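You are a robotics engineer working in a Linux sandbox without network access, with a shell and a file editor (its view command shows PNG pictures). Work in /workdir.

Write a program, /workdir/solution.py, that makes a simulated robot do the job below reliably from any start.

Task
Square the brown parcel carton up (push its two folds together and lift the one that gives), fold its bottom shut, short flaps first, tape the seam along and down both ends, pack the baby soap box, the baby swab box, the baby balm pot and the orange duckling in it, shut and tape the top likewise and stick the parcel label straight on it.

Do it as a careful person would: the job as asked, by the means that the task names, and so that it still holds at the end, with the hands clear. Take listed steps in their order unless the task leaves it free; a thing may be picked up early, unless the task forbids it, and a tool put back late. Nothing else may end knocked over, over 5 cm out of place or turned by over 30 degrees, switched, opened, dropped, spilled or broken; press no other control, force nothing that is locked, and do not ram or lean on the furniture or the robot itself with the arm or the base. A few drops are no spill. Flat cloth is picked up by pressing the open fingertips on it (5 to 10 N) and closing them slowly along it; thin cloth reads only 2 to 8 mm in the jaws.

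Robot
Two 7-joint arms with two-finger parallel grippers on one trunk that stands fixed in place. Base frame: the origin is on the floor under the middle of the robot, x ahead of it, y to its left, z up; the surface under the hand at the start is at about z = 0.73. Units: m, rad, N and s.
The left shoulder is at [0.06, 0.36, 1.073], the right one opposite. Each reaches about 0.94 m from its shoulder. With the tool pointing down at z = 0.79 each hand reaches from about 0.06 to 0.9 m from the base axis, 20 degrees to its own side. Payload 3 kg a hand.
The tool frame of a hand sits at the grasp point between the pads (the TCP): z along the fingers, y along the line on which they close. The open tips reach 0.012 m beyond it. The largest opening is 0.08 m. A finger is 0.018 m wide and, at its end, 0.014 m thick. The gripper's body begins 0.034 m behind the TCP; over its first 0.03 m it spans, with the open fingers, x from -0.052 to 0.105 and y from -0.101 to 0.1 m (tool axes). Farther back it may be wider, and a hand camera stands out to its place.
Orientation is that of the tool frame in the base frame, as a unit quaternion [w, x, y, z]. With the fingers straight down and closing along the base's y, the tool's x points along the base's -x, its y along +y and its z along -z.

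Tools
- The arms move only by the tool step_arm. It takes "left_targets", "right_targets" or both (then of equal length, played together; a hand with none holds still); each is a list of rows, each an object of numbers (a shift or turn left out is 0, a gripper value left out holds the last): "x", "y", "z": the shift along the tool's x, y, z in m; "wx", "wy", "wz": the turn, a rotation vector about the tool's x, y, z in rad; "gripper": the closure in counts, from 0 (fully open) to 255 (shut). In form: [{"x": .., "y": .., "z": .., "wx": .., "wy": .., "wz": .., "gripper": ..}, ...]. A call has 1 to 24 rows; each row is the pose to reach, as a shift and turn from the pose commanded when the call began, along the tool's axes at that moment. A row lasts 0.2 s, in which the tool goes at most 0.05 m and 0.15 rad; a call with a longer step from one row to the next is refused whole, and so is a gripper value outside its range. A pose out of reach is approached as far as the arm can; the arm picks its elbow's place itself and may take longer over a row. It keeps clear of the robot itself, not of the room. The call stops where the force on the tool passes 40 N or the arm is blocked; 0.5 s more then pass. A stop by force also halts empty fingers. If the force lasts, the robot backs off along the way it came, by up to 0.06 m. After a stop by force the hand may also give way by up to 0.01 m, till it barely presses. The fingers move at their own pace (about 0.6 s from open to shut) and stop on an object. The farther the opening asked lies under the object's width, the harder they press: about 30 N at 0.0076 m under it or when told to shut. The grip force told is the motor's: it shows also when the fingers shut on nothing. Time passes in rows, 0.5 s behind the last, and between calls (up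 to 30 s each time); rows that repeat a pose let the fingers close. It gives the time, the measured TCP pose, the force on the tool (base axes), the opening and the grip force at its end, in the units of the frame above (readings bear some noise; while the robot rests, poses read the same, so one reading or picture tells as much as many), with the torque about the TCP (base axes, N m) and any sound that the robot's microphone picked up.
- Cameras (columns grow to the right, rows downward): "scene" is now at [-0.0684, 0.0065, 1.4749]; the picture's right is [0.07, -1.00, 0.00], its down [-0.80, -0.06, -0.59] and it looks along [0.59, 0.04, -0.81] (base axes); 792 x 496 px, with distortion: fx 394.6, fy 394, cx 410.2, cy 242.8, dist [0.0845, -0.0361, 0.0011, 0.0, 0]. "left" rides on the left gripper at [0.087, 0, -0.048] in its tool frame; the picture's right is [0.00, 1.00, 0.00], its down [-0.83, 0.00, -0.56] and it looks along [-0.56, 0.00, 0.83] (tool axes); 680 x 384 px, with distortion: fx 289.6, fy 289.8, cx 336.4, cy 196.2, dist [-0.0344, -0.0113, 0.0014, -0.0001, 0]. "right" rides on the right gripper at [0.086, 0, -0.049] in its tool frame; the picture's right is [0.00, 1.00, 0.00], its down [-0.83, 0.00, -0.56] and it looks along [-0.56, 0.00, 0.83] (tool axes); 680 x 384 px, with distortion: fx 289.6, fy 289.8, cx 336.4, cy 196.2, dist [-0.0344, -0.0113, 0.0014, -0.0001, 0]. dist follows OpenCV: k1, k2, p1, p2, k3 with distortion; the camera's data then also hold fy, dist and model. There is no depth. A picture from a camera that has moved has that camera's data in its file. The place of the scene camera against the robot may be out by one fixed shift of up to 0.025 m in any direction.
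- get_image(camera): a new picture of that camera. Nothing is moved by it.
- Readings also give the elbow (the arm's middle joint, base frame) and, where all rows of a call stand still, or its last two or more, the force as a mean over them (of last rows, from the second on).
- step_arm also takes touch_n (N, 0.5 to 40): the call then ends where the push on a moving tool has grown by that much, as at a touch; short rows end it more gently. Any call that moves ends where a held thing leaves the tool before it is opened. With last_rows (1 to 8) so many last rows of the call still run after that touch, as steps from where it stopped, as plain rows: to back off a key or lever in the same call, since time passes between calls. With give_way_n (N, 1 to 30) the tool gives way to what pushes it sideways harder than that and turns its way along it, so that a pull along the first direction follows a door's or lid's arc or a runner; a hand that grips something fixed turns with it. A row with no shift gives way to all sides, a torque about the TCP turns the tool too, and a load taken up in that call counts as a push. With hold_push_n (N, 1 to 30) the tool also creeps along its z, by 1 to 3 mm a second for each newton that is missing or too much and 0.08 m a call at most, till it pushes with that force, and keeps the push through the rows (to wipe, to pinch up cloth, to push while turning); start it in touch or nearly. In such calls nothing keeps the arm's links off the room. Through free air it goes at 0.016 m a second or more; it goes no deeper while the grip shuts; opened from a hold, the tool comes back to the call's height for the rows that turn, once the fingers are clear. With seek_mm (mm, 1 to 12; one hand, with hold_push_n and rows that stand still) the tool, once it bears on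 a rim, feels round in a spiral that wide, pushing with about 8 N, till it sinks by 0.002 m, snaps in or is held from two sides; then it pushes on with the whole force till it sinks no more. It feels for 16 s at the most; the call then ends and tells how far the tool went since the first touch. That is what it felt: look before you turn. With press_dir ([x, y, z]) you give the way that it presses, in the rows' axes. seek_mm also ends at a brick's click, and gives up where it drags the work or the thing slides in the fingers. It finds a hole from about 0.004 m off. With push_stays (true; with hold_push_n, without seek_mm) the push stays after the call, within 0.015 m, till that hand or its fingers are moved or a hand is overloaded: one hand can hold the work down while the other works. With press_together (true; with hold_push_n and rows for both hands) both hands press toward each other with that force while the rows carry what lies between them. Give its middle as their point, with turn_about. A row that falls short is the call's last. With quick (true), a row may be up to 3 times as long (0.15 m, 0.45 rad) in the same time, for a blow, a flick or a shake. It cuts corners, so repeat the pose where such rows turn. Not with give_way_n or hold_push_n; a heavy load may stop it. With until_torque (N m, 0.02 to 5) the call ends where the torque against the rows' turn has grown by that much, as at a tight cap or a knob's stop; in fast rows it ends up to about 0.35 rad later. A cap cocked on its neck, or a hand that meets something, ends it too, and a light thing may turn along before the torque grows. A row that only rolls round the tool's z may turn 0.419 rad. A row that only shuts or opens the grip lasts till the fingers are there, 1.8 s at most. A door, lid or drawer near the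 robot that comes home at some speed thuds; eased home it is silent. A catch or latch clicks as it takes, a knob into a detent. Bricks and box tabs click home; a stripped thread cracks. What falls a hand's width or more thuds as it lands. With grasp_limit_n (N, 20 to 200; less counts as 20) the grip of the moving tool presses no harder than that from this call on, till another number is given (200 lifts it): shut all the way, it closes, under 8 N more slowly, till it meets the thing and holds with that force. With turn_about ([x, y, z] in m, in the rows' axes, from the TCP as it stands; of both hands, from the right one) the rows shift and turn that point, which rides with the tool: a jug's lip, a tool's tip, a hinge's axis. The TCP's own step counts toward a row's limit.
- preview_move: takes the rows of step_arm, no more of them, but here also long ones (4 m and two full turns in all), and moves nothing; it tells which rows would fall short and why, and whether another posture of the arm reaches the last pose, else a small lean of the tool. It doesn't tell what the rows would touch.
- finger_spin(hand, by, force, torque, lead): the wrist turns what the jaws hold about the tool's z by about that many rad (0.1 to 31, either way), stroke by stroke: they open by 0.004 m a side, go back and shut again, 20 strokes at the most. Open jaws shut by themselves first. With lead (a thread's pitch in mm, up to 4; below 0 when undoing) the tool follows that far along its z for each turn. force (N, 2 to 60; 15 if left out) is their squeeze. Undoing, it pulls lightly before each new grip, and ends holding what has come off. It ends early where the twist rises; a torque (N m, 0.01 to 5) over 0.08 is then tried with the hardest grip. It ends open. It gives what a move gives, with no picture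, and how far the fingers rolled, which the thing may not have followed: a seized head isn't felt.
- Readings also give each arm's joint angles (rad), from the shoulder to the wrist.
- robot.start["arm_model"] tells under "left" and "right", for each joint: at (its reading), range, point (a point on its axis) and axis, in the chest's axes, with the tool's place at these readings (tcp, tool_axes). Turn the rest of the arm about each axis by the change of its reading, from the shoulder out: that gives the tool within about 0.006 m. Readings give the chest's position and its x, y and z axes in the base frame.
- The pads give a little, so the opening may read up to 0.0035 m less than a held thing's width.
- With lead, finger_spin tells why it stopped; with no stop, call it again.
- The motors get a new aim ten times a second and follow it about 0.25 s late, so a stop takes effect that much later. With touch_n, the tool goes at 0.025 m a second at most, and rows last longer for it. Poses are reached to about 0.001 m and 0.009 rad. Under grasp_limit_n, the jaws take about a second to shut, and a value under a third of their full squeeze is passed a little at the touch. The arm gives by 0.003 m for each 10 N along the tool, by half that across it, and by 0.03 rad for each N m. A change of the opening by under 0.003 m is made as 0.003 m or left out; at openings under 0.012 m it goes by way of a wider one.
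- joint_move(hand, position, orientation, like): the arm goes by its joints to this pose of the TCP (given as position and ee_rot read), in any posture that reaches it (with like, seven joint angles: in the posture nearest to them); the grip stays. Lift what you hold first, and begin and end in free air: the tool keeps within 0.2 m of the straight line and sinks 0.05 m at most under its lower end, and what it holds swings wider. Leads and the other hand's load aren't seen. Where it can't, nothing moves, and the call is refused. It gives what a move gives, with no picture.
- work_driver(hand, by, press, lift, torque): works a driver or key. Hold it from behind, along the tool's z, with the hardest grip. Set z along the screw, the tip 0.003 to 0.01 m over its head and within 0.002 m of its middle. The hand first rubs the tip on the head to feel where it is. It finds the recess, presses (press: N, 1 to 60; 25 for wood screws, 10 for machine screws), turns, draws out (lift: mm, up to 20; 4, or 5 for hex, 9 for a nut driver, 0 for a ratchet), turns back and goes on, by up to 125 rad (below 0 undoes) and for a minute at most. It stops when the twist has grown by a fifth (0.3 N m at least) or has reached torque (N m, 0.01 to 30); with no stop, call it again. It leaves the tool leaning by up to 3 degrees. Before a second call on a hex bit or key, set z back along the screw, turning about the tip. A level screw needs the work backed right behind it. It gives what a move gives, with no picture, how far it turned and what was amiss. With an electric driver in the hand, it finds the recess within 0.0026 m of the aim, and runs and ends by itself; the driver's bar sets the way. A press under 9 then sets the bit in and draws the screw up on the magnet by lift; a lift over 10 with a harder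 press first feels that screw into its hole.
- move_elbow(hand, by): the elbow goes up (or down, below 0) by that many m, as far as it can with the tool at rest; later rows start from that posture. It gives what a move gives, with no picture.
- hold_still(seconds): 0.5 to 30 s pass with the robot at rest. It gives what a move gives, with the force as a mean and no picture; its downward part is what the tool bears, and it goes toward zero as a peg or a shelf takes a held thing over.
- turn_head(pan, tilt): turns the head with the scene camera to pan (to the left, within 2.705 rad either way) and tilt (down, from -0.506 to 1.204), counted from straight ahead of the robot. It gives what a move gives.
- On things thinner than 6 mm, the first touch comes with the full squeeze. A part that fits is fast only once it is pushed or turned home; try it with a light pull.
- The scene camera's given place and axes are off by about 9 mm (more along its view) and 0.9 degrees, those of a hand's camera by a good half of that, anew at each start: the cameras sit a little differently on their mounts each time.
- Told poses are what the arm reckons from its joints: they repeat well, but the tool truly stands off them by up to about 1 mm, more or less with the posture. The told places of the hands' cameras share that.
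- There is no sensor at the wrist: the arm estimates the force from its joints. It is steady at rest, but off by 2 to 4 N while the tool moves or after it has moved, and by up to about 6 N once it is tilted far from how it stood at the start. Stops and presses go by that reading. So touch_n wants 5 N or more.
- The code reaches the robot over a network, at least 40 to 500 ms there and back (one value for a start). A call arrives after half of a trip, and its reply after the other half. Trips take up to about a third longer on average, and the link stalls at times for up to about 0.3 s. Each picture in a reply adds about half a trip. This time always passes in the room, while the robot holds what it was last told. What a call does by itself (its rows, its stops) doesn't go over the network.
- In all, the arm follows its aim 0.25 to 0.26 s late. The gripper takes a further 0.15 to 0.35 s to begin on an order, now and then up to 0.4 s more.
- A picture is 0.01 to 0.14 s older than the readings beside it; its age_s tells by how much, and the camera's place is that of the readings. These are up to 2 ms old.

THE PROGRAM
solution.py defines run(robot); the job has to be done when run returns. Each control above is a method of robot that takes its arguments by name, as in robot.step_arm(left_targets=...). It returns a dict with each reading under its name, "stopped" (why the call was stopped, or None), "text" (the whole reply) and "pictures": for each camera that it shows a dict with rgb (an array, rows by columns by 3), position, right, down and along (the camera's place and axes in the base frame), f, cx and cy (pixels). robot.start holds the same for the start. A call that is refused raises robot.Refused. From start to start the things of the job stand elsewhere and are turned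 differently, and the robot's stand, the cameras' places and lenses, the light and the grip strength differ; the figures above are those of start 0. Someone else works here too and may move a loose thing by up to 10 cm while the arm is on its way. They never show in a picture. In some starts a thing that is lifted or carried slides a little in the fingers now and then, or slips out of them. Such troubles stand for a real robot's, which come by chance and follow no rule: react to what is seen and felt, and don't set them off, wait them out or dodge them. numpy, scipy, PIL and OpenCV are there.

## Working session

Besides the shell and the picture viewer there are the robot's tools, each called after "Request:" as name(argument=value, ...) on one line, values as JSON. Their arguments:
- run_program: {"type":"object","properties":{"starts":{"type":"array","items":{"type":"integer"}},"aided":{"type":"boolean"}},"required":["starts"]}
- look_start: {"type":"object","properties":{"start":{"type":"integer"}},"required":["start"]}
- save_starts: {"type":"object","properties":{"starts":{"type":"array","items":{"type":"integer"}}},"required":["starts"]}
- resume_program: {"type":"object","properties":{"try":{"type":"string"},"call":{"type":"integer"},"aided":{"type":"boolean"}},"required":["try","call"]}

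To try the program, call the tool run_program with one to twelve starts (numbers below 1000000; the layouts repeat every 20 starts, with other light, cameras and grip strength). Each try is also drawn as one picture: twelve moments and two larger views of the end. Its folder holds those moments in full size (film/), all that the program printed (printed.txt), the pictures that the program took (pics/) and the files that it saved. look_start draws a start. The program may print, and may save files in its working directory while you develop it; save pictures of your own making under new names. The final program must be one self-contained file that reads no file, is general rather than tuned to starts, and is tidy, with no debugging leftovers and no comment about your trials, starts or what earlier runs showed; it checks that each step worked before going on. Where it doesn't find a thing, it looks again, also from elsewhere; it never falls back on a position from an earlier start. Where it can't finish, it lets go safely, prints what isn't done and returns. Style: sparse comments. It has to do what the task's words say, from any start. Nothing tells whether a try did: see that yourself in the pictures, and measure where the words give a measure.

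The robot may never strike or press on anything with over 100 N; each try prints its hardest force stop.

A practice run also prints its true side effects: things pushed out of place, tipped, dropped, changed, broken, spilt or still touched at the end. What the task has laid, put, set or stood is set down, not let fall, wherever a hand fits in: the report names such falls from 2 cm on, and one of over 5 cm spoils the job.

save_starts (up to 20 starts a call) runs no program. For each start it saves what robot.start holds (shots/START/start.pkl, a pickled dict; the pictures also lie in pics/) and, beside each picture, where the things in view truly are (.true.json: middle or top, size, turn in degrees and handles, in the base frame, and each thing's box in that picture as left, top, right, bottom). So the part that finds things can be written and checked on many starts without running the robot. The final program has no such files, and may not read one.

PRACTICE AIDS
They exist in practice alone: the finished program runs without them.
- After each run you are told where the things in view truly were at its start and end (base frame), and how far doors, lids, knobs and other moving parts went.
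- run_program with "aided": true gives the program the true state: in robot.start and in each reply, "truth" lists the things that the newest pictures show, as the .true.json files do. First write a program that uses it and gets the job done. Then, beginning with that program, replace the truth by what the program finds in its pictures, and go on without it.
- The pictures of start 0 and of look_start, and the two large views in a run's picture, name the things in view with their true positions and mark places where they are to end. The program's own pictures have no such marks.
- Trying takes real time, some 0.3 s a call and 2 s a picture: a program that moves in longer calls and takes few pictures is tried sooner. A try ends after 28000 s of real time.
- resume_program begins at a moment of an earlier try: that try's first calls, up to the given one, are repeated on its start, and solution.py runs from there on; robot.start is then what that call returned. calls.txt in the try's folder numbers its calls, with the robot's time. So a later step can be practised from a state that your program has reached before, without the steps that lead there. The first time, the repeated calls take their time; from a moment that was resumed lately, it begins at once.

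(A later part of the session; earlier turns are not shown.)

```bash
cd /workdir; sed -n 421,817p src/c_job.py
```

```text
    def fold_longs(self, box):
        """The right hand keeps the short flaps down while the left rolls one long flap in and pushes the other."""
        u, n = box.toward(-Y)[0], box.toward(X)[1]
        near, far = box.bend(-n), box.bend(n)

        def hold(z, across=-0.006, tilt=12):
            return by_tips(box.rim + across * n + z * Z, down(bearing(n), tilt))

        def roll(angle, back=0.0):
            radial = n * sin(angle) + Z * cos(angle)
            return (box.rim - 0.0765 * n - (0.096 + back) * u + 0.058 * radial,
                    frame(u * cos(8) - radial * sin(8), radial))

        def push(angle, out=0.0, back=0.0):
            tips = box.rim + n * (0.076 - 0.06 * sin(angle) + (0.016 + out) * cos(angle)) - (0.085 + back) * u
            tips += Z * (0.06 * cos(angle) + (0.006 + out) * sin(angle))
            return by_tips(tips, frame(u * cos(20) - Z * sin(20), Z))

        self.arms.rise(['left'], CLEAR)
        self.arms.fly('left', at_height(roll(near, 0.1), CLEAR), (-0.3, 0.5, 0.9, 2.3, 1.6, 0.9, 0.4))
        self.travel({'right': hold(0.09)}, grip=OPEN)
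        self.eyes.confirm(box, *SIDE)
        self.move({'right': hold(-0.006)}, speed=0.05)
        self.move({'left': [roll(near, 0.1), roll(near, 0.03)]}, grip=150)
        self.move({'left': roll(near)}, speed=0.05)
        self.arms.grip('left', SHUT)
        self.check_pinch('left')
        self.move({'left': [roll(a) for a in np.linspace(near, 50, 10)[1:]]}, spin=17)
        self.move({'right': [hold(0.04, 0.008), hold(0.09, 0.015)]}, speed=0.1)
        self.move({'left': [roll(a) for a in (55, 60, 65, 70)]}, spin=17)
        self.move({'right': [hold(0.06, -0.036, 0), hold(0.018, -0.036, 0)]}, speed=0.07)
        self.arms.grip('left', 225)
        self.move({'left': roll(70, 0.04)}, speed=0.05)
        self.move({'right': hold(-0.005, -0.033, 0)}, speed=0.025)
        self.move({'left': [roll(70, 0.06), shifted(roll(70, 0.06), 0.05 * Z), shifted(push(far, 0.015, 0.06), 0.03 * Z),
                            push(far, 0.015, 0.04), push(far, 0.012)]}, grip=SHUT)
        self.move({'left': [push(a) for a in np.linspace(far, 90, 12)]}, speed=0.04)
        self.move({'right': hold(0.1, -0.05, 0), 'left': push(40, 0.015)}, speed=0.08)
        self.move({'left': [push(40, 0.015, 0.08), shifted(push(40, 0.015, 0.12), 0.12 * Z)]})
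        box.pose[4:] = 87, 87, 48, 48

    def open_up(self):
        """Bend the flaps outward, so that a hand fits in, and set the carton across the robot."""
        box = self.find(self.upright)
        self.pack_spot = self.roomiest()
        if max(box.longs) > -25 and abs(wrap(box.yaw, 0, 180)) < 45:
            self.spread(box, ends=False)
        elif abs(wrap(box.yaw + 90, 0, 180)) > 6 or np.linalg.norm(box.place - self.pack_spot) > 0.02:
            self.lead(box, self.pack_spot)
        elif max(box.shorts) > -25:
            self.spread(box, ends=True)
        else:
            return True

    def spread(self, box, ends):
        half, hinge = (0.1065, box.rim - 0.004 * Z) if ends else (0.0765, box.rim)

        def push(angle, up=0.0, inward=0.0):
            poses = {}
            for h, s in SIDE.items():
                n = s * box.toward(Y)[0 if ends else 1]
                R = frame(-n * sin(30) - Z * cos(30), n)
                off = 0.002 + inward
                touch = hinge + n * (half + 0.058 * sin(angle) - off * cos(angle))
                poses[h] = by_tips(touch + Z * (0.058 * cos(angle) + off * sin(angle) + up) - 0.009 * R[:, 0], R)
            return poses

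        self.travel(push(0, 0.05, 0.016), grip=SHUT)
        self.eyes.confirm(box, *SIDE)
        self.move(together(push(0, 0, 0.016), push(10, 0, 0.006), *[push(a) for a in (25, 40, 55, 70, 82)]), speed=0.05)
        self.arms.wait(2)
        self.move(together(push(55), push(35, 0, 0.005), push(20, 0.08)), speed=0.1)
        (box.shorts if ends else box.longs)[:] = -42

    # Turning the carton

    def lead(self, box, spot):
        """Lead the open carton by a short flap till it lies across the robot."""
        yaw0 = wrap(box.yaw, -45, 180)
        bend = box.bend(rot(Z, yaw0) @ X)

        def pinch(f, back=0.0):
            Q = rot(Z, yaw0 + (-90 - yaw0) * f)
            flap = Q @ rot(Y, -bend)
            hinge = box.rim + (spot - box.place) * f + Q @ vec(0.1065, 0, -0.004)
            return hinge + (0.056 + back) * flap @ Z, flap @ down(90)

        self.travel({'right': pinch(0, 0.04)}, grip=110)
        self.eyes.confirm(box, 'right')
        self.move({'right': pinch(0)}, speed=0.08)
        self.arms.grip('right', SHUT)
        self.check_pinch('right')
        self.move({'right': [pinch(f, 0.001) for f in np.linspace(0, 1, 10)]}, speed=0.05, spin=20)
        self.arms.grip('right', 110)
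        self.move({'right': pinch(1, 0.08)})
        box.pose[:3] = *spot[:2], box.yaw - 90 - yaw0

    def bring(self, box, yaw, spot, squeeze):
        """True if the shut carton stands there; else slide it there between the hands, held by its long walls."""
        way = spot - box.place
        along, across = (way @ axis for axis in box.toward(way))
        if abs(wrap(box.yaw - yaw, 0, 180)) < 4 and max(along, across) < 0.012:
            return True

        def hands(x, y, axis, gap=-squeeze, lift=0.0):
            return clamp(vec(x, y, box.rim[2] - 0.022 + lift), axis, 0.0785 + gap, 72)

        # The fingers slip along the walls, so it is pushed across itself only: once before the turn and once after.
        first, last = wrap(box.yaw + 90, 130, 180), wrap(yaw + 90, 130, 180)
        slant = first if abs(first - last) > 25 or along < 0.008 else last + 40
        before, after = rot(Z, slant) @ X, rot(Z, last) @ X
        aside = np.cross(way, after)[2] / sin(last - slant) if abs(slant - last) > 25 else 0
        middle = box.place + np.clip(aside, -0.07, 0.07) * (1 if slant == first else 0.75) * before
        end = middle + (spot - middle) @ after * after
        stops = np.array([(*p[:2], axis) for p, axis in ((box.place, first), (box.place, slant), (middle, slant),
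                                                         (middle, last), (end, last))])
        self.travel(hands(*stops[0], 0.025, 0.04), height=box.rim[2] + 0.08, grip=OPEN)
        self.eyes.confirm(box, *SIDE)
        self.move(hands(*stops[0], 0.012), speed=0.1)
        with self.arms.clamping():
            self.move(hands(*stops[0]), speed=0.025)
            self.move(together(*[hands(*stop) for a, b in zip(stops, stops[1:])
                                 for stop in np.linspace(a, b, 2 + int(abs(b[2] - a[2]) / 7))[1:]]), speed=0.05, spin=18)
        self.move(together(hands(*stops[-1], 0.02), hands(*stops[-1], 0.03, 0.08)), speed=0.1)
        box.pose[:3] = *end[:2], box.yaw + last - first

    def turn_over(self):
        box = self.find(self.carton)
        if box is self.upright:
            if box.shows(tape_brown, box.seam(self.inverted.height - box.height)) < 0.7:
                return True
            self.carton = self.inverted
            raise Setback('the taped side is still up')
        if self.bring(box, 0, self.flip_spot, 0.004):
            self.flip(box)

    def flip(self, box):
        """Clamp the long walls and roll the carton over onto its taped bottom."""
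        start, axis = box.place + (TABLE + 0.102) * Z, wrap(box.yaw + 90, 90, 180)
        air, end = self.flip_spot + (TABLE + 0.19) * Z, self.flip_spot + (TABLE + 0.0875) * Z
        squeeze = 0.0785 - 0.0065
        above = clamp(box.place + 1.06 * Z, axis, 0.14, 12)
        self.arms.rise(SIDE, 1.06)
        self.arms.fly('left', above['left'], (0.3, 0.2, 0.2, 2.4, 2.1, 1.3, -2.9))
        self.arms.fly('right', above['right'], (-0.3, 0.1, 0, 2.5, 1.2, 1.6, -2.9))
        self.move(clamp(start + 0.08 * Z, axis, 0.11, 12), grip=OPEN)
        self.eyes.confirm(box, *SIDE)
        self.move(clamp(start, axis, 0.092, 12))
        with self.arms.clamping(lowest=end[2]):
            self.move(clamp(start, axis, squeeze, 12), speed=0.015)
            self.move(together(clamp(start + 0.03 * Z, axis, squeeze, 12), clamp(air, 90, squeeze, 12)), speed=0.07)
            self.move(together(*[clamp(air, 90, squeeze, 12 - 24 * a / 180, a) for a in range(15, 181, 15)]), spin=28)
            self.move(clamp(end + 0.015 * Z, 90, squeeze, -12, 180), speed=0.08)
            self.move(clamp(end, 90, squeeze, -12, 180), speed=0.015)
        self.move(together(clamp(end + 0.002 * Z, 90, 0.1, -12, 180), clamp(end + 0.12 * Z, 90, 0.13, -12, 180),
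                           clamp(end + 0.28 * Z, 90, 0.2, -12, 180)), speed=0.12)
        self.carton, self.upright.pose = self.upright, vec(*self.flip_spot[:2], 0, 90, 0, 0, 0, 0)
        self.arms.rest()

    # Tape

    def seal(self):
        box = self.find(self.carton)
        if self.gun_fell:
            self.lay_gun(self.gun_park)
            return False
        if min(box.longs) > 62 and box.shows(tape_brown, box.seam()) > 0.7 and self.ends_taped(box):
            return True
        if self.bring(box, azimuth('right', self.tape_spot) + 5, self.tape_spot, 0.002):
            self.take_gun()
            self.tape(box)
            self.put_gun(self.gun_park)

    def ends_taped(self, box):
        """The tape is glossy and may not show from one side."""
        leg = box.patch((0,), (-0.008, 0, 0.008), np.linspace(-0.035, -0.012, 6))
        ends = (0.109 * box.toward(way)[0] for way in (-X, X))
        return all(any(self.eyes.look(hand, box.rim + end, bearing(-end) + turn, 0.14, height).share(tape_brown, leg + end) > 0.6
                       for hand, turn, height in (('right', -35, 0.22), ('left', 15, 0.17))) for end in ends)

    def tape(self, box):
        """Up the far end, along the seam and down the near end, the left hand holding the flaps."""
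        u = box.toward(X)[0]
        n, top, slide = np.cross(Z, u), box.rim + 0.002 * Z, 0.0

        def hold(z):
            return by_tips(top - 0.085 * u + z * Z, rot(u, -4) @ down(bearing(u)))

        def side_hold(z):
            return by_tips(top + 0.062 * n + (z + 0.005) * Z, frame(-n * sin(30) - Z * cos(30), n))

        def gun(x, z, lean, aside=0.0):
            handle = Z * cos(lean) - u * sin(lean)
            return gun_grasp(top + x * u + z * Z - aside * n + slide * handle, np.column_stack([-handle, np.cross(n, handle), -n]))

        def roll(*stops, speed=0.02, spin=17):
            self.move({'right': [gun(*stop) for stop in stops]}, speed, spin)

        self.travel({'left': hold(0.07)}, grip=50)
        self.eyes.confirm(box, 'left')
        self.move({'left': hold(-0.008)}, speed=0.04)
        roll((0.05, 0.02, 0, 0.25), (0.15, 0.02, -5, 0.1), (0.14, -0.02, -10), speed=0.18, spin=40)
        roll((0.13, -0.048, -18), speed=0.08, spin=35)
        free, width = self.arms.force('right'), self.arms.opening('right')
        roll((0.108, -0.048, -18), speed=0.025)
        # In a weak grip the gun gives instead of the arm, and it presses only while it is pushed ever farther in.
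        more = np.interp((self.arms.pose('right')[0] - self.arms.aim['right'][0]) @ u, (0.002, 0.007), (0.008, 0.001))
        roll((0.108 - more, -0.008, -18), (0.111, 0.003, -15), speed=0.025, spin=25)
        for slide in (0, 0.008, 0.016, 0.024):
            roll((0.112, 0.014, -10), (0.106, 0.019, 2), (0.098, 0.015, 12), (0.085, 0.013, 14), speed=0.025, spin=25)
            if self.arms.opening('right') < width + 0.0006:
                break
        else:
            raise Setback('the roller is caught at the edge')
        self.move({'left': hold(0.02)}, speed=0.04)
        self.move({'left': [shifted(hold(0.07), 0.1 * n), side_hold(0.06), side_hold(0.008)]}, grip=OPEN)
        self.move({'left': side_hold(-0.008)}, speed=0.025)
        for x in (0.05, 0, -0.05, -0.1):
            top += np.clip(0.00035 * (self.arms.force('right')[2] - free[2] - 8), -0.003, 0.003) * Z
            roll((x, 0.012, 15), speed=0.03)
        roll((-0.108, 0.011, 18), (-0.114, 0.010, 20), (-0.120, 0.008, 25), (-0.131, 0.001, 35), (-0.132, -0.018, 55))
        roll((-0.122, -0.018, 55), (-0.119, -0.028, 55), (more / 2 - 0.118, -0.054, 55))
        roll((-0.13, -0.054, 55), (-0.145, -0.05, 45), (-0.155, -0.04, 30), (-0.16, 0, 15), (-0.17, 0.04, 10))
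        self.move({'left': side_hold(0.02)}, speed=0.03)
        self.move({'left': shifted(side_hold(0.15), 0.15 * n)})
        roll((-0.1, 0.04, 10, 0.22), speed=0.2, spin=35)
        box.pose[4:] = 90

    # Packing

    def around(self, gift, place, yaw, but=None):
        """What stands in the way at this gift's turn, with the open carton there; the gift or another one left out."""
        waiting = [other for other in self.gifts[self.gifts.index(gift):] if other is not (but or gift)]
        return self.obstacles(waiting) + open_carton(place, yaw)

    def roomiest(self):
        """Where the open carton leaves the most room to take the gifts."""
        ways = {gift: grasps(gift) for gift in self.gifts}
        spots = [p for p in block(np.arange(max(0.41, self.edge + 0.09), 0.53, 0.02), np.arange(-0.16, -0.3, -0.02), (0,))
                 if np.hypot(p[0] - 0.06, p[1] - 0.36) < 0.725 and np.hypot(p[0] - 0.06, p[1] + 0.36) > 0.39]
        return max(spots, key=lambda p: sum(best_grasp(ways[g], self.around(g, p, 90))[0] for g in self.gifts)
                   + 0.3 * min(0, clearance(p + block((-0.08, 0, 0.08), (0.11,), (0,)), [self.board]) - 0.01)
                   - 0.01 * np.linalg.norm(p - self.spot))

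    def inside(self, gift):
        box = self.upright
        view = self.eyes.look('left', box.place + (TABLE + 0.04) * Z, -45, 0.0, 0.32)
        room = view.silhouette(placed(box.pose, [block((-0.1, 0.1), (-0.07, 0.07), (0.03, 0.1))]))[0]
        size = view.silhouette(gift.model(box.pose[:3]))[0].sum()
        return np.sum(view.evidence(gift.colour)[room > 0] > 0) > 0.25 * size

    def pack(self, k):
        gift = self.gifts[k]
        if gift.lifted and self.inside(gift):
            return True
        box = self.find(self.upright)
        gift = self.gifts[k] = self.find(gift, gift.toppled()) if gift.lifted else self.find(gift)
        for other in self.gifts[k + 1:]:
            pose, share = other.match(gift.views, 0.12)
            other.pose = pose if share > FOUND else other.pose
        astray = np.linalg.norm(box.place - self.pack_spot) > 0.03 or abs(wrap(box.yaw + 90, 0, 180)) > 15
        home = (self.pack_spot, 90) if astray else (box.place, box.yaw)
        room, grasp, width = best_grasp(grasps(gift), self.around(gift, *home))
        if room < 0.002 and (self.uncover(gift, box) or self.make_room(gift, box, home, room)):
            return False
        if astray:
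            return self.lead(box, self.pack_spot)
        self.take(gift, grasp, width)
        gift.lifted = True
        n = box.toward(X)[1] * gift.side
        base = TABLE + (0.004, 0.008)[k % 2] + (self.gifts[k - 2].height if k > 1 else 0)
        place = box.place + (gift.across - gift.inset) * n + (base + gift.level) * Z, down(bearing(-n), gift.tilt)
        inner = shifted(place, -0.008 * n)
        self.arms.carry('left', at_height(inner, 0.97), 0.98, speed=0.15)
        self.eyes.confirm(box, 'left')
        self.move({'left': [at_height(inner, 0.87), shifted(place, 0.035 * Z)]}, speed=0.05)
        self.release(place)
        self.move({'left': [at_height(inner, 0.87), at_height(inner, 0.97)]}, speed=0.08)

    def uncover(self, gift, box):
        """Lead the carton away if it keeps the hand from the gift."""
        ways = grasps(gift, to_pack=False)

        def room(place):
            return best_grasp(ways, open_carton(place, 90))[0]

        spots = block(np.arange(max(0.41, self.edge + 0.09), 0.63, 0.02), np.arange(-0.16, -0.39, -0.02), (0,))
        spot = max(spots, key=lambda p: room(p) - 0.02 * np.linalg.norm(p - box.place))
        if room(box.place) < min(0.002, room(spot) - 0.005):
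            self.lead(box, spot)
            return True

    def make_room(self, gift, box, home, room):
        """Shift the gift or another one, so that the fingers fit round it with the carton at home."""
        plans = []
        for one in self.gifts[self.gifts.index(gift):]:
            pose, ways = one.pose, grasps(one, to_pack=False)
            columns = self.around(gift, box.place, box.yaw, but=one)
            for far, angle in itertools.product((0.015, 0.03, 0.06, 0.1, 0.15, 0.2), range(0, 360, 30)):
                shift = far * rot(Z, angle) @ X
                one.pose = pose + shift
                base = one.place + block(*np.outer((one.length, one.width), np.linspace(-1, 1, 7)), (0,)) @ rot(Z, one.yaw).T
                on_board = clearance(one.place[None], [self.board]) < -0.018
                on_table = clearance(base, [self.board]) > 0.015 and base[:, 0].min() > self.edge + 0.02
                if clearance(base, columns) > 0.003 and (on_board or on_table and one is gift):
                    free, *grasp = best_grasp(ways, columns, shift)
                    gain = best_grasp(grasps(gift), self.around(gift, *home))[0]
                    plans.append((min(free, gain) - 0.02 * far, one, shift, *grasp))
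            one.pose = pose
        gain, one, shift, grasp, width = max(plans, key=lambda plan: plan[0], default=[room] * 5)
        if gain > room + 0.002:
            self.take(one, grasp, width)
            self.set_down(shifted(self.taken_from, shift), 0.07)
            one.pose = one.pose + shift
            return True

    def take(self, gift, grasp, width):
        if clearance(hand_shape(grasp, width + 0.012), open_carton(self.upright.place, self.upright.yaw)) < -0.005:
            raise Setback('the %s lies too near the carton' % gift.name)
        self.travel({'left': shifted(grasp, 0.045 * Z)}, height=1.0, grip=counts(width + 0.012))
        before = gift.place
        pose, share = gift.match([self.eyes.snap('left')], 0.04)
        gift.pose = pose if share > FOUND else gift.pose
        if share < FOUND or np.linalg.norm(gift.place - before) > 0.006:
            raise Setback('the %s has been moved' % gift.name)
        grasp = shifted(grasp, gift.place - before)
        self.move({'left': shifted(grasp, 0.04 * Z)}, speed=0.03)
        if self.move({'left': grasp}, speed=0.025, touch_n=10):
            gift.blocked.append(grasp)
            raise Setback('the hand met something at the ' + gift.name)
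        if self.arms.grip('left', SHUT, limit=20) < width - 0.014:
            raise Setback('the %s is not in the hand' % gift.name)
        self.taken_from = grasp

    def set_down(self, pose, lift=0.22):
        self.arms.carry('left', shifted(pose, 0.025 * Z), pose[0][2] + lift, speed=0.08)
        self.release(pose)

    def release(self, pose):
        self.move({'left': shifted(pose, 0.0015 * Z)}, speed=0.02, touch_n=12)
        self.arms.grip('left', counts(self.arms.opening('left') + 0.012))
        self.taken_from = None
        self.move({'left': shifted(pose, 0.04 * Z)}, speed=0.05)

    # The label

    def stick(self):
        box = self.find(self.upright)
        u, n = box.toward(X)[0], box.toward(Y)[1]
        middle = box.rim + 0.002 * Z + 0.03 * n
        pose, share = search(lying_label(box.height + 0.002), (*middle[:2], box.yaw), self.label.spread, box.views, white,
                             0.01, 0.07, ())
        if share > FOUND:
            if abs(pose[2] - box.yaw) > 10:
                raise Setback('the label lies askew')
            return True
        if self.bring(box, -15, vec(self.flip_spot[0], max(self.spot[1], self.gun_home[1] + 0.25), 0), 0.004):
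            self.lay_label(middle, u)

    def lay_label(self, middle, u):
        """Peel the label off the feeder, lay its far end on, press that down, let go and dab the rest on."""
        label = self.find(self.label)
        ahead = rot(Z, label.yaw) @ X

        def pinch(point, way, pitch):
            return point, frame(way * cos(pitch) - Z * sin(pitch), np.cross(Z, way)) @ rot(Y, 30)

        def lay(x, z, pitch=57):
            return pinch(middle + x * u + z * Z, u, pitch)

        def press(x, z, across=0.0):
            return by_tips(middle + x * u + across * np.cross(Z, u) + (z + 0.0015) * Z, down(bearing(u) + 180, -12))

        grasp = pinch(label.place - 0.049 * ahead + (TABLE + 0.079) * Z, ahead, 45)
        self.arms.rise(['left'], 1.0)
        self.arms.fly('left', at_height(shifted(grasp, -0.045 * ahead), 1.0), (1.2, 0.2, -0.9, 2.3, -1.5, 0.6, 0.3))
        self.move({'left': shifted(grasp, -0.045 * ahead)}, grip=150)
        self.eyes.confirm(label, 'left')
        self.move({'left': grasp}, speed=0.05)
        for rise, value in ((0.005, 200), (0.012, 225), (0.017, SHUT)):
            with suppress(Slip):
                self.move({'left': shifted(grasp, rise * (Z + 0.4 * ahead))}, speed=0.01)
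            self.arms.grip('left', value)
        self.move({'left': shifted(grasp, 0.085 * (Z - ahead))}, speed=0.03)
        self.arms.carry('left', lay(-0.005, 0.11, 45), 1.0)
        self.eyes.confirm(self.upright, 'left')
        self.move({'left': [lay(-0.005, 0.08, 45), lay(-0.012, 0.07, 45), lay(-0.025, 0.05, 48), lay(-0.035, 0.035, 52),
                            lay(-0.042, 0.022)]}, speed=0.025)
        self.travel({'right': press(0.1, 0.06, -0.22)}, height=0.98, grip=counts(0.03))
        self.move({'right': press(0.075, 0.04)}, speed=0.1)
        self.move({'right': [press(0.045, 0.01), press(0.045, -0.003)]}, speed=0.04)
        self.arms.grip('left', 200)
        self.move({'left': [lay(-0.055, 0.024), lay(-0.09, 0.04), lay(-0.11, 0.07)]}, speed=0.02)
        self.move({'left': shifted(lay(-0.11, 0.07), 0.25 * Y)})
        self.arms.rest('left')
        self.move({'right': [press(x, z) for x in np.linspace(0.045, -0.075, 8) for z in (0.006, -0.003, 0.006)]}, speed=0.03)
        self.arms.rest('right')
```

```bash
cd /workdir; cat src/b_see.py
```

```text
# Shapes. A model maps its parameters (x, y, yaw, ...) to convex parts, each a list of points.

def block(xs, ys, zs):
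    return np.array(list(itertools.product(xs, ys, zs)), float)


def drum(x, y, radius, zs):
    return np.array([(x + radius * cos(a), y + radius * sin(a), z) for a in range(0, 360, 18) for z in zs])


def egg(centre, radii):
    return centre + radii * np.array([(cos(a) * cos(b), sin(a) * cos(b), sin(b))
                                      for a in range(0, 360, 24) for b in range(-75, 76, 30)])


def sheet(corner, side, other):
    return corner + block((0, 1), (0, 1), (-0.00175, 0.00175)) @ np.array([side, other, unit(np.cross(side, other))])


def placed(pose, parts):
    R = rot(Z, pose[2])
    return [vec(pose[0], pose[1], TABLE) + part @ R.T for part in parts]


def rigid(*parts):
    return lambda pose: placed(pose, parts)


def clearance(points, columns):
    """How far the points stay off upright blocks, each given by place, yaw, half length, half width, top and rounding."""
    gaps = [1.0]
    for place, yaw, length, width, top, rounding in columns:
        gap = outside(abs((points - place) @ rot(Z, yaw))[:, :2] - (length - rounding, width - rounding)) - rounding
        gaps.append(outside(np.c_[gap, points[:, 2] - top]).min())
    return min(gaps)


def outside(beyond):
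    return np.linalg.norm(np.maximum(beyond, 0), axis=1) + np.minimum(beyond.max(1), 0)


def lying_carton(pose):
    """Placed by its near fold; pose[3] is the angle in that fold."""
    long, short, fold = 0.21 * X, 0.15 * vec(cos(pose[3]), 0, sin(pose[3])), 0.00175 * Z
    return placed(pose, [sheet(corner - half * Y, side, 2 * half * Y) for corner, side, half in (
        (fold, long, 0.1305), (fold + long, short, 0.1265), (3 * fold, short, 0.1265), (3 * fold + short, long, 0.1305))])


def lying_label(height):
    return rigid(block((-0.057, 0.057), (-0.038, 0.038), (height, height + 0.0001)))


def standing_carton(height):
    """pose[3] is the corner's angle, pose[4:] the inward bend of the upper flaps: two short ones, two long ones."""
    def model(pose):
        axes = np.array([X, vec(cos(pose[3]), sin(pose[3]), 0), Z])
        parts = [block((-0.1085, 0.1085), (-0.0783, 0.0783), (0, height - 0.002)) @ axes]
        for (k, s), bend in zip(itertools.product((0, 1), (-1, 1)), pose[4:]):
            out, along = s * axes[k], axes[1 - k] * (0.074, 0.105)[k]
            hinge = out * (0.1065, 0.0765)[k] + (height - (0.004, 0)[k]) * Z
            parts.append(sheet(hinge - along, 2 * along, 0.0755 * (Z * cos(bend) - out * sin(bend))))
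        return placed(pose, parts)
    return model


# Colours. Each maps log(R/G), log(G/B) and the brightness to evidence from -1 to 1.

def least(*terms):
    return np.clip(np.minimum.reduce(terms), -1, 1)


def wood(a, b, v):
    return least((a + b - 0.25) / 0.1, (v - 30) / 20)


def card(a, b, v):
    warm = np.clip(least((a + b - 0.28) / 0.1, (a - 0.25 * (a + b)) / 0.04, (v - 20) / 15), 0, 1)
    return warm * least((0.445 - a / np.maximum(a + b, 0.1)) / 0.04) - 0.6 * (1 - warm)


def tape_brown(a, b, v):
    return least((a + b - 0.72) / 0.12, (a - 0.25) / 0.05)


def blue(a, b, v):
    return least((-a - b - 0.3) / 0.3, (-b - 0.12) / 0.15, (v - 40) / 20)


def blue_or_brown(a, b, v):
    return np.maximum(blue(a, b, v), tape_brown(a, b, v))


def yellow(a, b, v):
    return least((b - a - 0.5) / 0.4, (a + 0.1) / 0.1)


def teal(a, b, v):
    return least((-a - 0.25) / 0.4, (b + 0.28) / 0.1)


def pale(a, b, v):
    return least((0.17 - b) / 0.15, (a + 0.2) / 0.1, (v - 60) / 25)


def orange(a, b, v):
    return least((a - 0.45) / 0.15, (b - 0.2) / 0.1)


def white(a, b, v):
    return least((v * np.exp(-np.maximum(a + b, 0)) - 120) / 70)


class View:
    """A picture without distortion, and where it was taken from."""

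    def __init__(self, camera, picture):
        self.camera = camera
        self.K = np.array([[picture['f'], 0, picture['cx']], [0, picture['fy'], picture['cy']], [0, 0, 1]])
        self.rgb = cv2.undistort(np.ascontiguousarray(picture['rgb']), self.K, vec(*picture['dist']))
        self.eye = vec(*picture['position'])
        self.R = np.column_stack([picture['right'], picture['down'], picture['along']])
        smooth = cv2.GaussianBlur(self.rgb.astype(np.float32), (0, 0), 0.7)
        self.tints = -np.diff(np.log(smooth + 4))
        self.value = smooth.max(2)
        self.maps = {}

    def correct(self, mount, cast):
        self.eye, self.R = self.eye + self.R @ mount[:3], self.R @ Rotation.from_rotvec(mount[3:]).as_matrix()
        self.tints -= cast
        return self

    def depth(self, points):
        return (points - self.eye) @ self.R[:, 2]

    def project(self, points):
        q = (points - self.eye) @ (self.R @ self.K.T)
        return q[..., :2] / np.maximum(q[..., 2:], 0.01)

    def rays(self, pixels):
        rays = np.c_[pixels, np.ones(len(pixels))] @ np.linalg.inv(self.K).T
        return rays / np.linalg.norm(rays, axis=1)[:, None]

    def sees(self, pixels):
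        return np.all((pixels > 2) & (pixels < vec(*self.rgb.shape[1::-1]) - 3), -1)

    def evidence(self, colour, blur=0):
        if (colour, blur) not in self.maps:
            sharp = colour(self.tints[..., 0], self.tints[..., 1], self.value).astype(np.float32)
            self.maps[colour, blur] = cv2.GaussianBlur(sharp, (0, 0), blur) if blur else sharp
        return self.maps[colour, blur]

    def sample(self, colour, pixels, blur=0):
        return ndimage.map_coordinates(self.evidence(colour, blur), [pixels[..., 1], pixels[..., 0]], order=1)

    def share(self, colour, points):
        return np.mean(self.sample(colour, self.project(points)) > 0)

    def silhouette(self, parts):
        """The parts' mask, their points' pixels, and the edges of each part's hull as pairs of indices."""
        pixels = self.project(np.vstack(parts))
        mask = np.zeros(self.rgb.shape[:2], np.uint8)
        edges, first = [], 0
        for part in parts:
            hull = first + cv2.convexHull(pixels[first:first + len(part)].astype(np.float32), returnPoints=False)[:, 0]
            cv2.fillConvexPoly(mask, np.int32(pixels[hull] * 16), 1, shift=4)
            edges += zip(hull, np.roll(hull, -1))
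            first += len(part)
        return mask, pixels, np.array(edges).T

    def cover(self, parts, colour):
        """The wrong colour within the silhouette weighs more than the right one, which other things may share."""
        return np.minimum(self.evidence(colour)[self.silhouette(parts)[0] > 0], 0.3).sum()

    def edge(self, ends):
        """How many pixels of the line between two points show a step in brightness."""
        a, b = self.project(ends)
        length = np.linalg.norm(b - a) + 1e-9
        pixels = np.linspace(a, b, 44)[2:-2, None] + np.arange(-3, 4)[:, None] * (b - a)[::-1] * (1, -1) / length
        light = np.log(8 + ndimage.map_coordinates(self.value, [pixels[..., 1], pixels[..., 0]], order=1, mode='nearest'))
        return length * np.minimum(abs(light[:, 2:] - light[:, :-2]).max(1) / 0.15, 1).mean()

    def outline(self, parts, count):
        """About count places on the silhouette, as weights on the parts' points, and the outward normals there."""
        mask, pixels, (i, j) = self.silhouette(parts)
        lengths = np.linalg.norm(pixels[j] - pixels[i], axis=1)
        ends = np.cumsum(lengths)
        way = np.linspace(0, ends[-1], 8 * count + 2)[1:-1]
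        k = np.searchsorted(ends, way)
        t, rows = (ends[k] - way) / lengths[k], np.arange(len(k))
        weights = np.zeros((len(k), len(pixels)))
        weights[rows, i[k]], weights[rows, j[k]] = t, 1 - t
        normals = (pixels[j] - pixels[i])[k, ::-1] * (1, -1) / lengths[k, None]
        free = np.all([ndimage.map_coordinates(mask, (weights @ pixels + d * normals).T[::-1], order=0) == 0 for d in (2, 5)], 0)
        keep = np.nonzero(free)[0]
        keep = keep[::max(1, len(keep) // count)]
        depths = self.depth(np.vstack(parts))
        weights = weights[keep] / np.maximum(depths, 0.01)
        return weights / weights.sum(1)[:, None], normals[keep]


def fit(model, guess, spread, views, colour, reach):
    """Move the model until its outline lies on the colour's borders. Gives the pose and the share that agrees."""
    guess, spread = vec(*guess), vec(*spread)
    x = np.zeros(len(guess) + 1)    # in units of spread; the last is how far the blur swells the outline
    for reach in np.geomspace(reach, 0.003, 7):
        pose = guess + x[:-1] * spread
        parts = model(pose)
        points = np.vstack(parts)
        nudged = np.array([np.vstack(model(pose + d)) for d in 1e-3 * np.diag(spread)])
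        slopes, gaps, weights, agree = [], [], [], []
        for view in views:
            mix, normals = view.outline(parts, 120)
            seen = view.sees(view.project(mix @ points)) & (view.depth(mix @ points) > 0.04)
            if not seen.any():
                continue
            mix, normals = mix[seen], normals[seen]
            at = view.project(mix @ points)
            scale = view.K[0, 0] / np.median(view.depth(mix @ points))
            span = int(max(3, reach * scale))
            w = max(3, span // 2)
            profile = view.sample(colour, at[:, None] + (np.arange(-span - w, span + w) + 0.5)[:, None] * normals[:, None])
            total = np.pad(np.cumsum(profile, 1), ((0, 0), (1, 0)))
            step = (2 * total[:, w:-w] - total[:, :-2 * w] - total[:, 2 * w:]) / (2 * w)
            offsets = np.arange(-span, span + 1)
            best = np.argmax(step * (1 - 0.3 * (offsets / span) ** 2), 1)
            peak = step[np.arange(len(best)), best]
            near = np.maximum(step - 0.6 * peak[:, None], 0) * (abs(offsets - offsets[best, None]) <= w) + 1e-9
            gap = near @ offsets / near.sum(1) - 0.2 * x[-1]
            slopes.append(np.c_[np.sum((view.project(mix @ nudged) - at) * normals, -1).T * 1e3, np.full(len(at), 0.2)] / span)
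            gaps.append(gap / span)
            weights.append(np.clip(2 * peak - 0.3, 0, 1))
            agree.append((peak > 0.25) & (abs(gap) < 1.5 + 0.001 * scale))
        if not gaps:
            return guess, 0.0
        slopes, gaps, weights = np.vstack(slopes), np.concatenate(gaps), np.concatenate(weights)
        dx = np.zeros(len(x))
        for width in (1, 0.5, 0.3, 0.3):
            w = 4 * weights / (1 + ((gaps - slopes @ dx) / width) ** 2) ** 2
            dx = np.linalg.solve(slopes.T * w @ slopes + np.eye(len(x)), slopes.T @ (w * gaps) - x)
        x += dx
    return guess + x[:-1] * spread, np.concatenate(agree).mean()


def search(model, guess, spread, views, colour, step, radius, yaws):
    """Try the model all over a square round the guess and refine the best few places."""
    grid = np.arange(-radius, radius + step / 2, step)
    shifts = block(grid, grid, (0,))
    poses, scores = [], []
    for yaw in (guess[2], *yaws):
        pose = vec(*guess[:2], yaw, *guess[3:])
        parts, score = model(pose), 0
        for view in views:
            mix, normals = view.outline(parts, 30)
            points = mix @ np.vstack(parts)
            across = normals @ view.R[:, :2].T * step
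            blur = round(0.5 * step * view.K[0, 0] / max(view.eye[2] - points[:, 2].mean(), 0.1) + 0.5)
            for side in (-1, 1):
                score -= side * view.sample(colour, view.project(shifts[:, None] + points + side * across), blur).sum(1)
        poses.append(pose + np.pad(shifts[:, :2], ((0, 0), (0, len(pose) - 2))))
        scores.append(score + np.zeros(len(shifts)))
    poses, scores, fits = np.vstack(poses), np.concatenate(scores), []
    for _ in range(3):
        pose = poses[np.argmax(scores)]
        fits.append(fit(model, pose, spread, views, colour, 2 * step))
        scores[(np.linalg.norm(poses[:, :2] - pose[:2], axis=1) < 2.5 * step) & (abs(poses[:, 2] - pose[2]) < 15)] = -np.inf
    return max(fits, key=lambda found: found[1])


def mount_errors(views):
    """How each camera sits off its told pose: the shifts and turns that make the rays to shared features meet."""
    sift, features = cv2.SIFT_create(contrastThreshold=0.012), []
    for view in views:
        points, marks = sift.detectAndCompute(cv2.cvtColor(view.rgb, cv2.COLOR_RGB2GRAY), None)
        features.append((view.rays(np.array([p.pt for p in points]) - 0.25), np.sqrt(marks / marks.sum(1)[:, None]),
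                         np.array([p.size for p in points])))
    pairs = []
    for (i, one), (j, two) in itertools.combinations(enumerate(views), 2):
        if np.linalg.norm(one.eye - two.eye) < 0.03:
            continue
        (rays1, marks1, sizes1), (rays2, marks2, sizes2) = features[i], features[j]
        planes = np.cross(two.eye - one.eye, rays1 @ one.R.T)
        astray = abs(planes @ two.R @ rays2.T) > 0.05 * np.linalg.norm(planes, axis=1)[:, None]
        unlike = np.sqrt(np.maximum(2 - 2 * marks1 @ marks2.T, 0)) + 2 * astray
        best, (first, second) = unlike.argmin(1), np.partition(unlike, 1)[:, :2].T
        for k in np.nonzero((first < 0.75 * second) & (first < 0.45) & (unlike.argmin(0)[best] == np.arange(len(best))))[0]:
            pairs.append((i, j, rays1[k], rays2[best[k]], max(sizes1[k], sizes2[best[k]])))
    scales = np.repeat((0.004, 0.007), 3)
    cameras = [list(SIDE).index(view.camera) for view in views]
    eyes, Rs = np.array([view.eye for view in views]), np.array([view.R for view in views])

    def meet(x, i, j, rays1, rays2):
        errors = (x.reshape(2, 6) * scales)[cameras]
        eye, R = eyes + np.einsum('nij,nj->ni', Rs, errors[:, :3]), Rs @ Rotation.from_rotvec(errors[:, 3:]).as_matrix()
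        a, b, base = np.einsum('nij,nj->ni', R[i], rays1), np.einsum('nij,nj->ni', R[j], rays2), eye[j] - eye[i]
        normal = np.cross(a, b)
        sine = np.linalg.norm(normal, axis=1) + 1e-9
        far1, far2 = (np.sum(np.cross(base, ray) * normal, 1) / sine ** 2 for ray in (b, a))
        return np.sum(base * normal, 1) / sine, far1, far2, eye[i] + a * far1[:, None], sine

    *matches, sizes = map(np.array, zip(*pairs))
    x = np.zeros(12)
    _, far1, far2, points, sine = meet(x, *matches)
    keep = (far1 > 0.15) & (far2 > 0.15) & (abs(points[:, 2] - TABLE - 0.135) < 0.165) & (points[:, 0] < 1.05) & (sine > 0.1)
    noise = np.hypot(far1, far2) * (0.25 + 0.06 * sizes) / 290
    matches, noise = [m[keep] for m in matches], noise[keep]
    for width in np.geomspace(8, 1.2, 15):
        doubt = noise * np.hypot(1, meet(x, *matches)[0] / noise / width)
        x = least_squares(lambda x: np.r_[meet(x, *matches)[0] / doubt, x], x).x
    return dict(zip(SIDE, x.reshape(2, 6) * scales))


def colour_cast(views):
    """The camera's tint, from how the wood of the table looks in it."""
    points = block(np.arange(0.25, 0.8, 0.01), np.arange(-0.8, 0.5, 0.01), (TABLE,))
    tints = []
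    for view in views:
        pixels = view.project(points)
        u, v = np.int32(pixels[view.sees(pixels)]).T
        tints.append(cv2.blur(view.tints, (5, 5))[v, u])
    a, b = np.vstack(tints).T
    warm = (abs(a + b - 0.55) < 0.25) & (abs(a - b) < 0.2)
    table = warm & (a - b > np.percentile((a - b)[warm], 65) - 0.04)
    return vec(np.median(a[table]) - 0.245, np.median(b[table]) - 0.26)


def border(views, start, way, along):
    """How far from start, going that way, the table top begins."""
    steps = np.arange(0, 0.45, 0.002)
    points = start + steps[:, None, None] * way + np.linspace(-1, 1, 21)[:, None] * along
    total = np.zeros(len(steps))
    for view in views:
        pixels = view.project(points)
        total += (view.sample(wood, pixels) * (pixels[..., 1] < 280)).sum(1)
    return steps[np.argmin(np.cumsum(total))]


class Thing:
    """What a thing looks like, how to look at it (yaw, offset, height), and its pose as last seen."""
    least_share = FOUND

    def __init__(self, name, hand, model, colour, pose, spread, step, yaws, vantages):
        self.name, self.hand, self.model, self.colour = name, hand, model, colour
        self.pose, self.spread, self.step, self.yaws, self.vantages = vec(*pose), vec(*spread), step, yaws, vantages
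        self.views, self.seen_at = [], None

    @property
    def place(self):
        return vec(self.pose[0], self.pose[1], 0)

    @property
    def yaw(self):
        return self.pose[2]

    def middle(self):
        points = np.vstack(self.model(self.pose))
        return (points.min(0) + points.max(0)) / 2

    def match(self, views, radius):
        return search(self.model, self.pose, self.spread, views, self.colour, self.step, radius, self.yaws)

    def shows(self, colour, points):
        """The share of the points that have the colour, in the one of its last views that shows them best."""
        return max(view.share(colour, points) for view in self.views)


class Gift(Thing):
    """It stands on the board, or beside it on the table."""

    def __init__(self, name, parts, colour, yaws, **packing):
        super().__init__(name, 'left', lambda pose: [part + self.foot(pose) * Z for part in placed(pose, parts)], colour,
                         (0.5, 0.15, 0), (0.02, 0.02, 30), 0.008, yaws, [(-45, 0.02, 0.3)])
        self.parts, self.packing = parts, packing
        self.length, self.width, self.height = abs(np.vstack(parts)).max(0)
        self.board, self.lifted, self.rounding, self.roll, self.spare, self.blocked = None, False, 0, 90, {}, []
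        self.__dict__.update(packing)

    def toppled(self):
        """The same gift, fallen over sideways or back onto its feet."""
        parts = [part @ rot(X, self.roll).T for part in self.parts]
        low, high = np.vstack(parts).min(0), np.vstack(parts).max(0)
        holds = {0: high[1] - low[1]} if 0 in self.holds else self.holds
        return Gift(self.name, [part - (0, (low[1] + high[1]) / 2, low[2]) for part in parts], self.colour, range(0, 360, 30),
                    **dict(self.packing, holds=holds, spare={}, rounding=0, roll=-self.roll, board=self.board, lifted=True,
                           pose=self.pose.copy()))

    def foot(self, pose):
        return BOARD if self.board is None or clearance(vec(*pose[:2], TABLE)[None], [self.board]) < 0 else 0.0

    def column(self):
        return self.place, self.yaw, self.length, self.width, TABLE + self.foot(self.pose) + self.height, self.rounding


class Gun(Thing):
    """The tape gun, placed by its roller. It lies on its side plate, or after a fall rolled and pitched like this."""

    def __init__(self, pose, roll=0, pitch=0):
        handle = block((-0.293, -0.164), (0.0235, 0.0425), (0.0145, 0.0435))
        parts = handle, drum(-0.105, 0.06, 0.0357, (0.056, 0.0561))
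        if roll:
            parts = [part @ (rot(Y, -pitch) @ rot(X, roll)).T for part in (handle, drum(-0.105, 0.06, 0.052, (0.004, 0.055)))]
            parts = [part + (*(handle - parts[0]).mean(0)[:2], -np.vstack(parts)[:, 2].min()) for part in parts]
        super().__init__('tape gun', 'right', rigid(*parts), blue_or_brown if roll else blue, pose, (0.03, 0.03, 10), 0.012,
                         range(-180, 180, 10), [(0, 0.02, 0.4), (150, 0.06, 0.4)] if roll else [(0, 0.02, 0.3)])
        self.pose, self.roll, self.pitch, self.least_share = pose, roll, pitch, 0.38 if roll else FOUND

    def point(self, x):
        """On the middle line of its handle, if it lies flat."""
        return placed(self.pose, [vec(x, 0.033, 0.029)])[0]

    def hub(self):
        """The top of its roll."""
        roll = self.model(self.pose)[1]
        return vec(*roll.mean(0)[:2], roll[:, 2].max())

    def fallen(self):
        """The ways in which it comes to rest. They share its pose."""
        return [Gun(self.pose, *lie) for lie in ((180, 0), (-90, 21), (90, 0))] + [self]


class Flat(Thing):
    """The carton as it lies on its side."""

    def __init__(self):
        super().__init__('carton', 'right', lying_carton, card, (0.36, -0.17, 0, 2), (0.03, 0.03, 10, 2), 0.02,
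                         range(-60, 61, 10), [(90, 0.17, 0.36), (-30, 0.1, 0.38)])

    def match(self, views, radius):
        pose, _ = super().match(views, radius)
        return max((fit(self.model, (*pose[:3], angle), self.spread, views, card, 0.03) for angle in (2, 10, 18, 26, 34, 42)),
                   key=lambda found: found[1])


class Box(Thing):
    """The squared carton, standing with its upper hinges at the given height."""

    def __init__(self, height):
        self.height = height
        super().__init__('carton', 'right', standing_carton(height), card, (0, 0, 0, 90, 0, 0, 0, 0),
                         (0.03, 0.03, 10, 3, 8, 8, 8, 8), 0.015, range(0, 180, 15),
                         [(yaw, 0.21, 0.27 + height / 2) for yaw in (135, -45)])

    @property
    def rim(self):
        return self.place + (TABLE + self.height) * Z

    @property
    def shorts(self):
        return self.pose[4:6]

    @property
    def longs(self):
        return self.pose[6:]

    def toward(self, way):
        """Its long and its short axis, each pointing that way."""
        return [axis if axis @ way >= 0 else -axis for axis in rot(Z, self.yaw).T[:2]]

    def bend(self, side):
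        """The inward bend of the flap on that side."""
        return self.pose[4 + np.argmax(np.outer((side @ rot(Z, self.yaw))[:2], (-1, 1)))]

    def patch(self, xs, ys, zs):
        """Points along its axes, from the middle of its rim."""
        return self.rim + block(xs, ys, zs) @ rot(Z, self.yaw).T

    def seam(self, above=0.0):
        return self.patch(np.linspace(-0.1, 0.1, 21), (-0.008, 0.008), (0.002 + above,))

    def match(self, views, radius):
        pose, share = super().match(views, radius)
        if abs(wrap(pose[2] - self.yaw)) > 90:
            pose = vec(*pose[:2], pose[2] + 180, *pose[[3, 5, 4, 7, 6]])

        def support(k, bend):
            parts = self.model(np.r_[pose[:k], bend, pose[k + 1:]])
            return sum(v.cover(parts, card) + 3.5 * v.edge(parts[k - 3][[2, 7]]) for v in views) - 6 * abs(bend - pose[k])

        for k in range(4, 8):
            pose[k] = max((pose[k], *range(-70, 91, 4)), key=lambda bend: support(k, bend))
        return fit(self.model, pose, self.spread, views, card, 0.012)


class Eyes:
    """Finds things by fitting their shapes to the pictures of the hands' cameras."""

    def __init__(self, arms):
        self.arms = arms
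        self.errors = {}
        self.doubted = vec(0, 0, 0)

    def snap(self, camera):
        view = View(camera, self.arms.robot.get_image(camera=camera)['pictures'][camera])
        return view.correct(*self.errors[camera]) if self.errors else view

    def look(self, hand, point, yaw, offset, height):
        """Take a picture of the point from that far back along yaw and that high."""
        R = down(yaw, 28 - np.degrees(np.arctan2(offset, height)))
        tcp = point - offset * rot(Z, yaw) @ X + height * Z - R @ vec(0.087, 0, -0.048)
        self.arms.rest('left' if hand == 'right' else 'right')
        self.arms.travel({hand: within_reach(hand, (tcp, R), 0.3)}, grip=OPEN if self.arms.opening(hand) < 0.07 else None)
        return self.snap(hand)

    def survey(self):
        """Look over the table from all sides, and learn the cameras' errors from it."""
        self.errors, views = {}, []
        self.arms.rest()
        for hand, stops in SURVEY.items():
            for x, y, yaw, tilt in stops:
                self.arms.travel({hand: (vec(x, y, CLEAR), down(yaw, tilt))})
                views.append(self.snap(hand))
            self.arms.rest(hand)
        mounts = mount_errors(views)
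        self.errors = {c: (mounts[c], colour_cast([v for v in views if v.camera == c])) for c in SIDE}
        return [view.correct(*self.errors[view.camera]) for view in views]

    def find(self, *forms):
        """Look for a thing where it was, then all over the table. Gives the one of its forms that fits best."""
        first, hand = forms[0], forms[0].hand
        if first.seen_at == self.arms.now['time_s']:
            return first
        for wide in (False, False, True, False, False):
            aim = first.middle()
            if wide:
                views = [self.look(hand, vec(x, y, TABLE), yaw * SIDE[hand], 0.05, 0.47)
                         for x, y in (aim[:2], (0.62, -0.08)) for yaw in (0, -90)]
            else:
                views = [self.look(hand, aim, *vantage) for vantage in first.vantages]
            pose, share, thing = max(((*form.match(views, 0.65 if wide else 0.12), form) for form in forms), key=lambda m: m[1])
            if share > (0.3 if wide else thing.least_share):
                thing.pose[:], thing.views, first = pose, views, thing
                if not wide and np.linalg.norm((thing.middle() - aim)[:2]) < 0.05:
                    thing.seen_at = self.arms.now['time_s']
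                    return thing
        raise Setback('the %s is not to be found' % first.name)

    def confirm(self, thing, *cameras):
        """A last look from where the hands are now: the thing must still be in its place."""
        views = [self.snap(camera) for camera in cameras]
        _, here = fit(thing.model, thing.pose, 0.1 * thing.spread, views, thing.colour, 0.008)
        pose, there = Thing.match(thing, views, 0.12)
        moved = there > here + 0.1 and np.linalg.norm(pose[:2] - thing.pose[:2]) > 0.012
        if moved and np.linalg.norm(thing.place - self.doubted) > 0.005:
            self.doubted = thing.place
            raise Setback('the %s has been moved' % thing.name)
```

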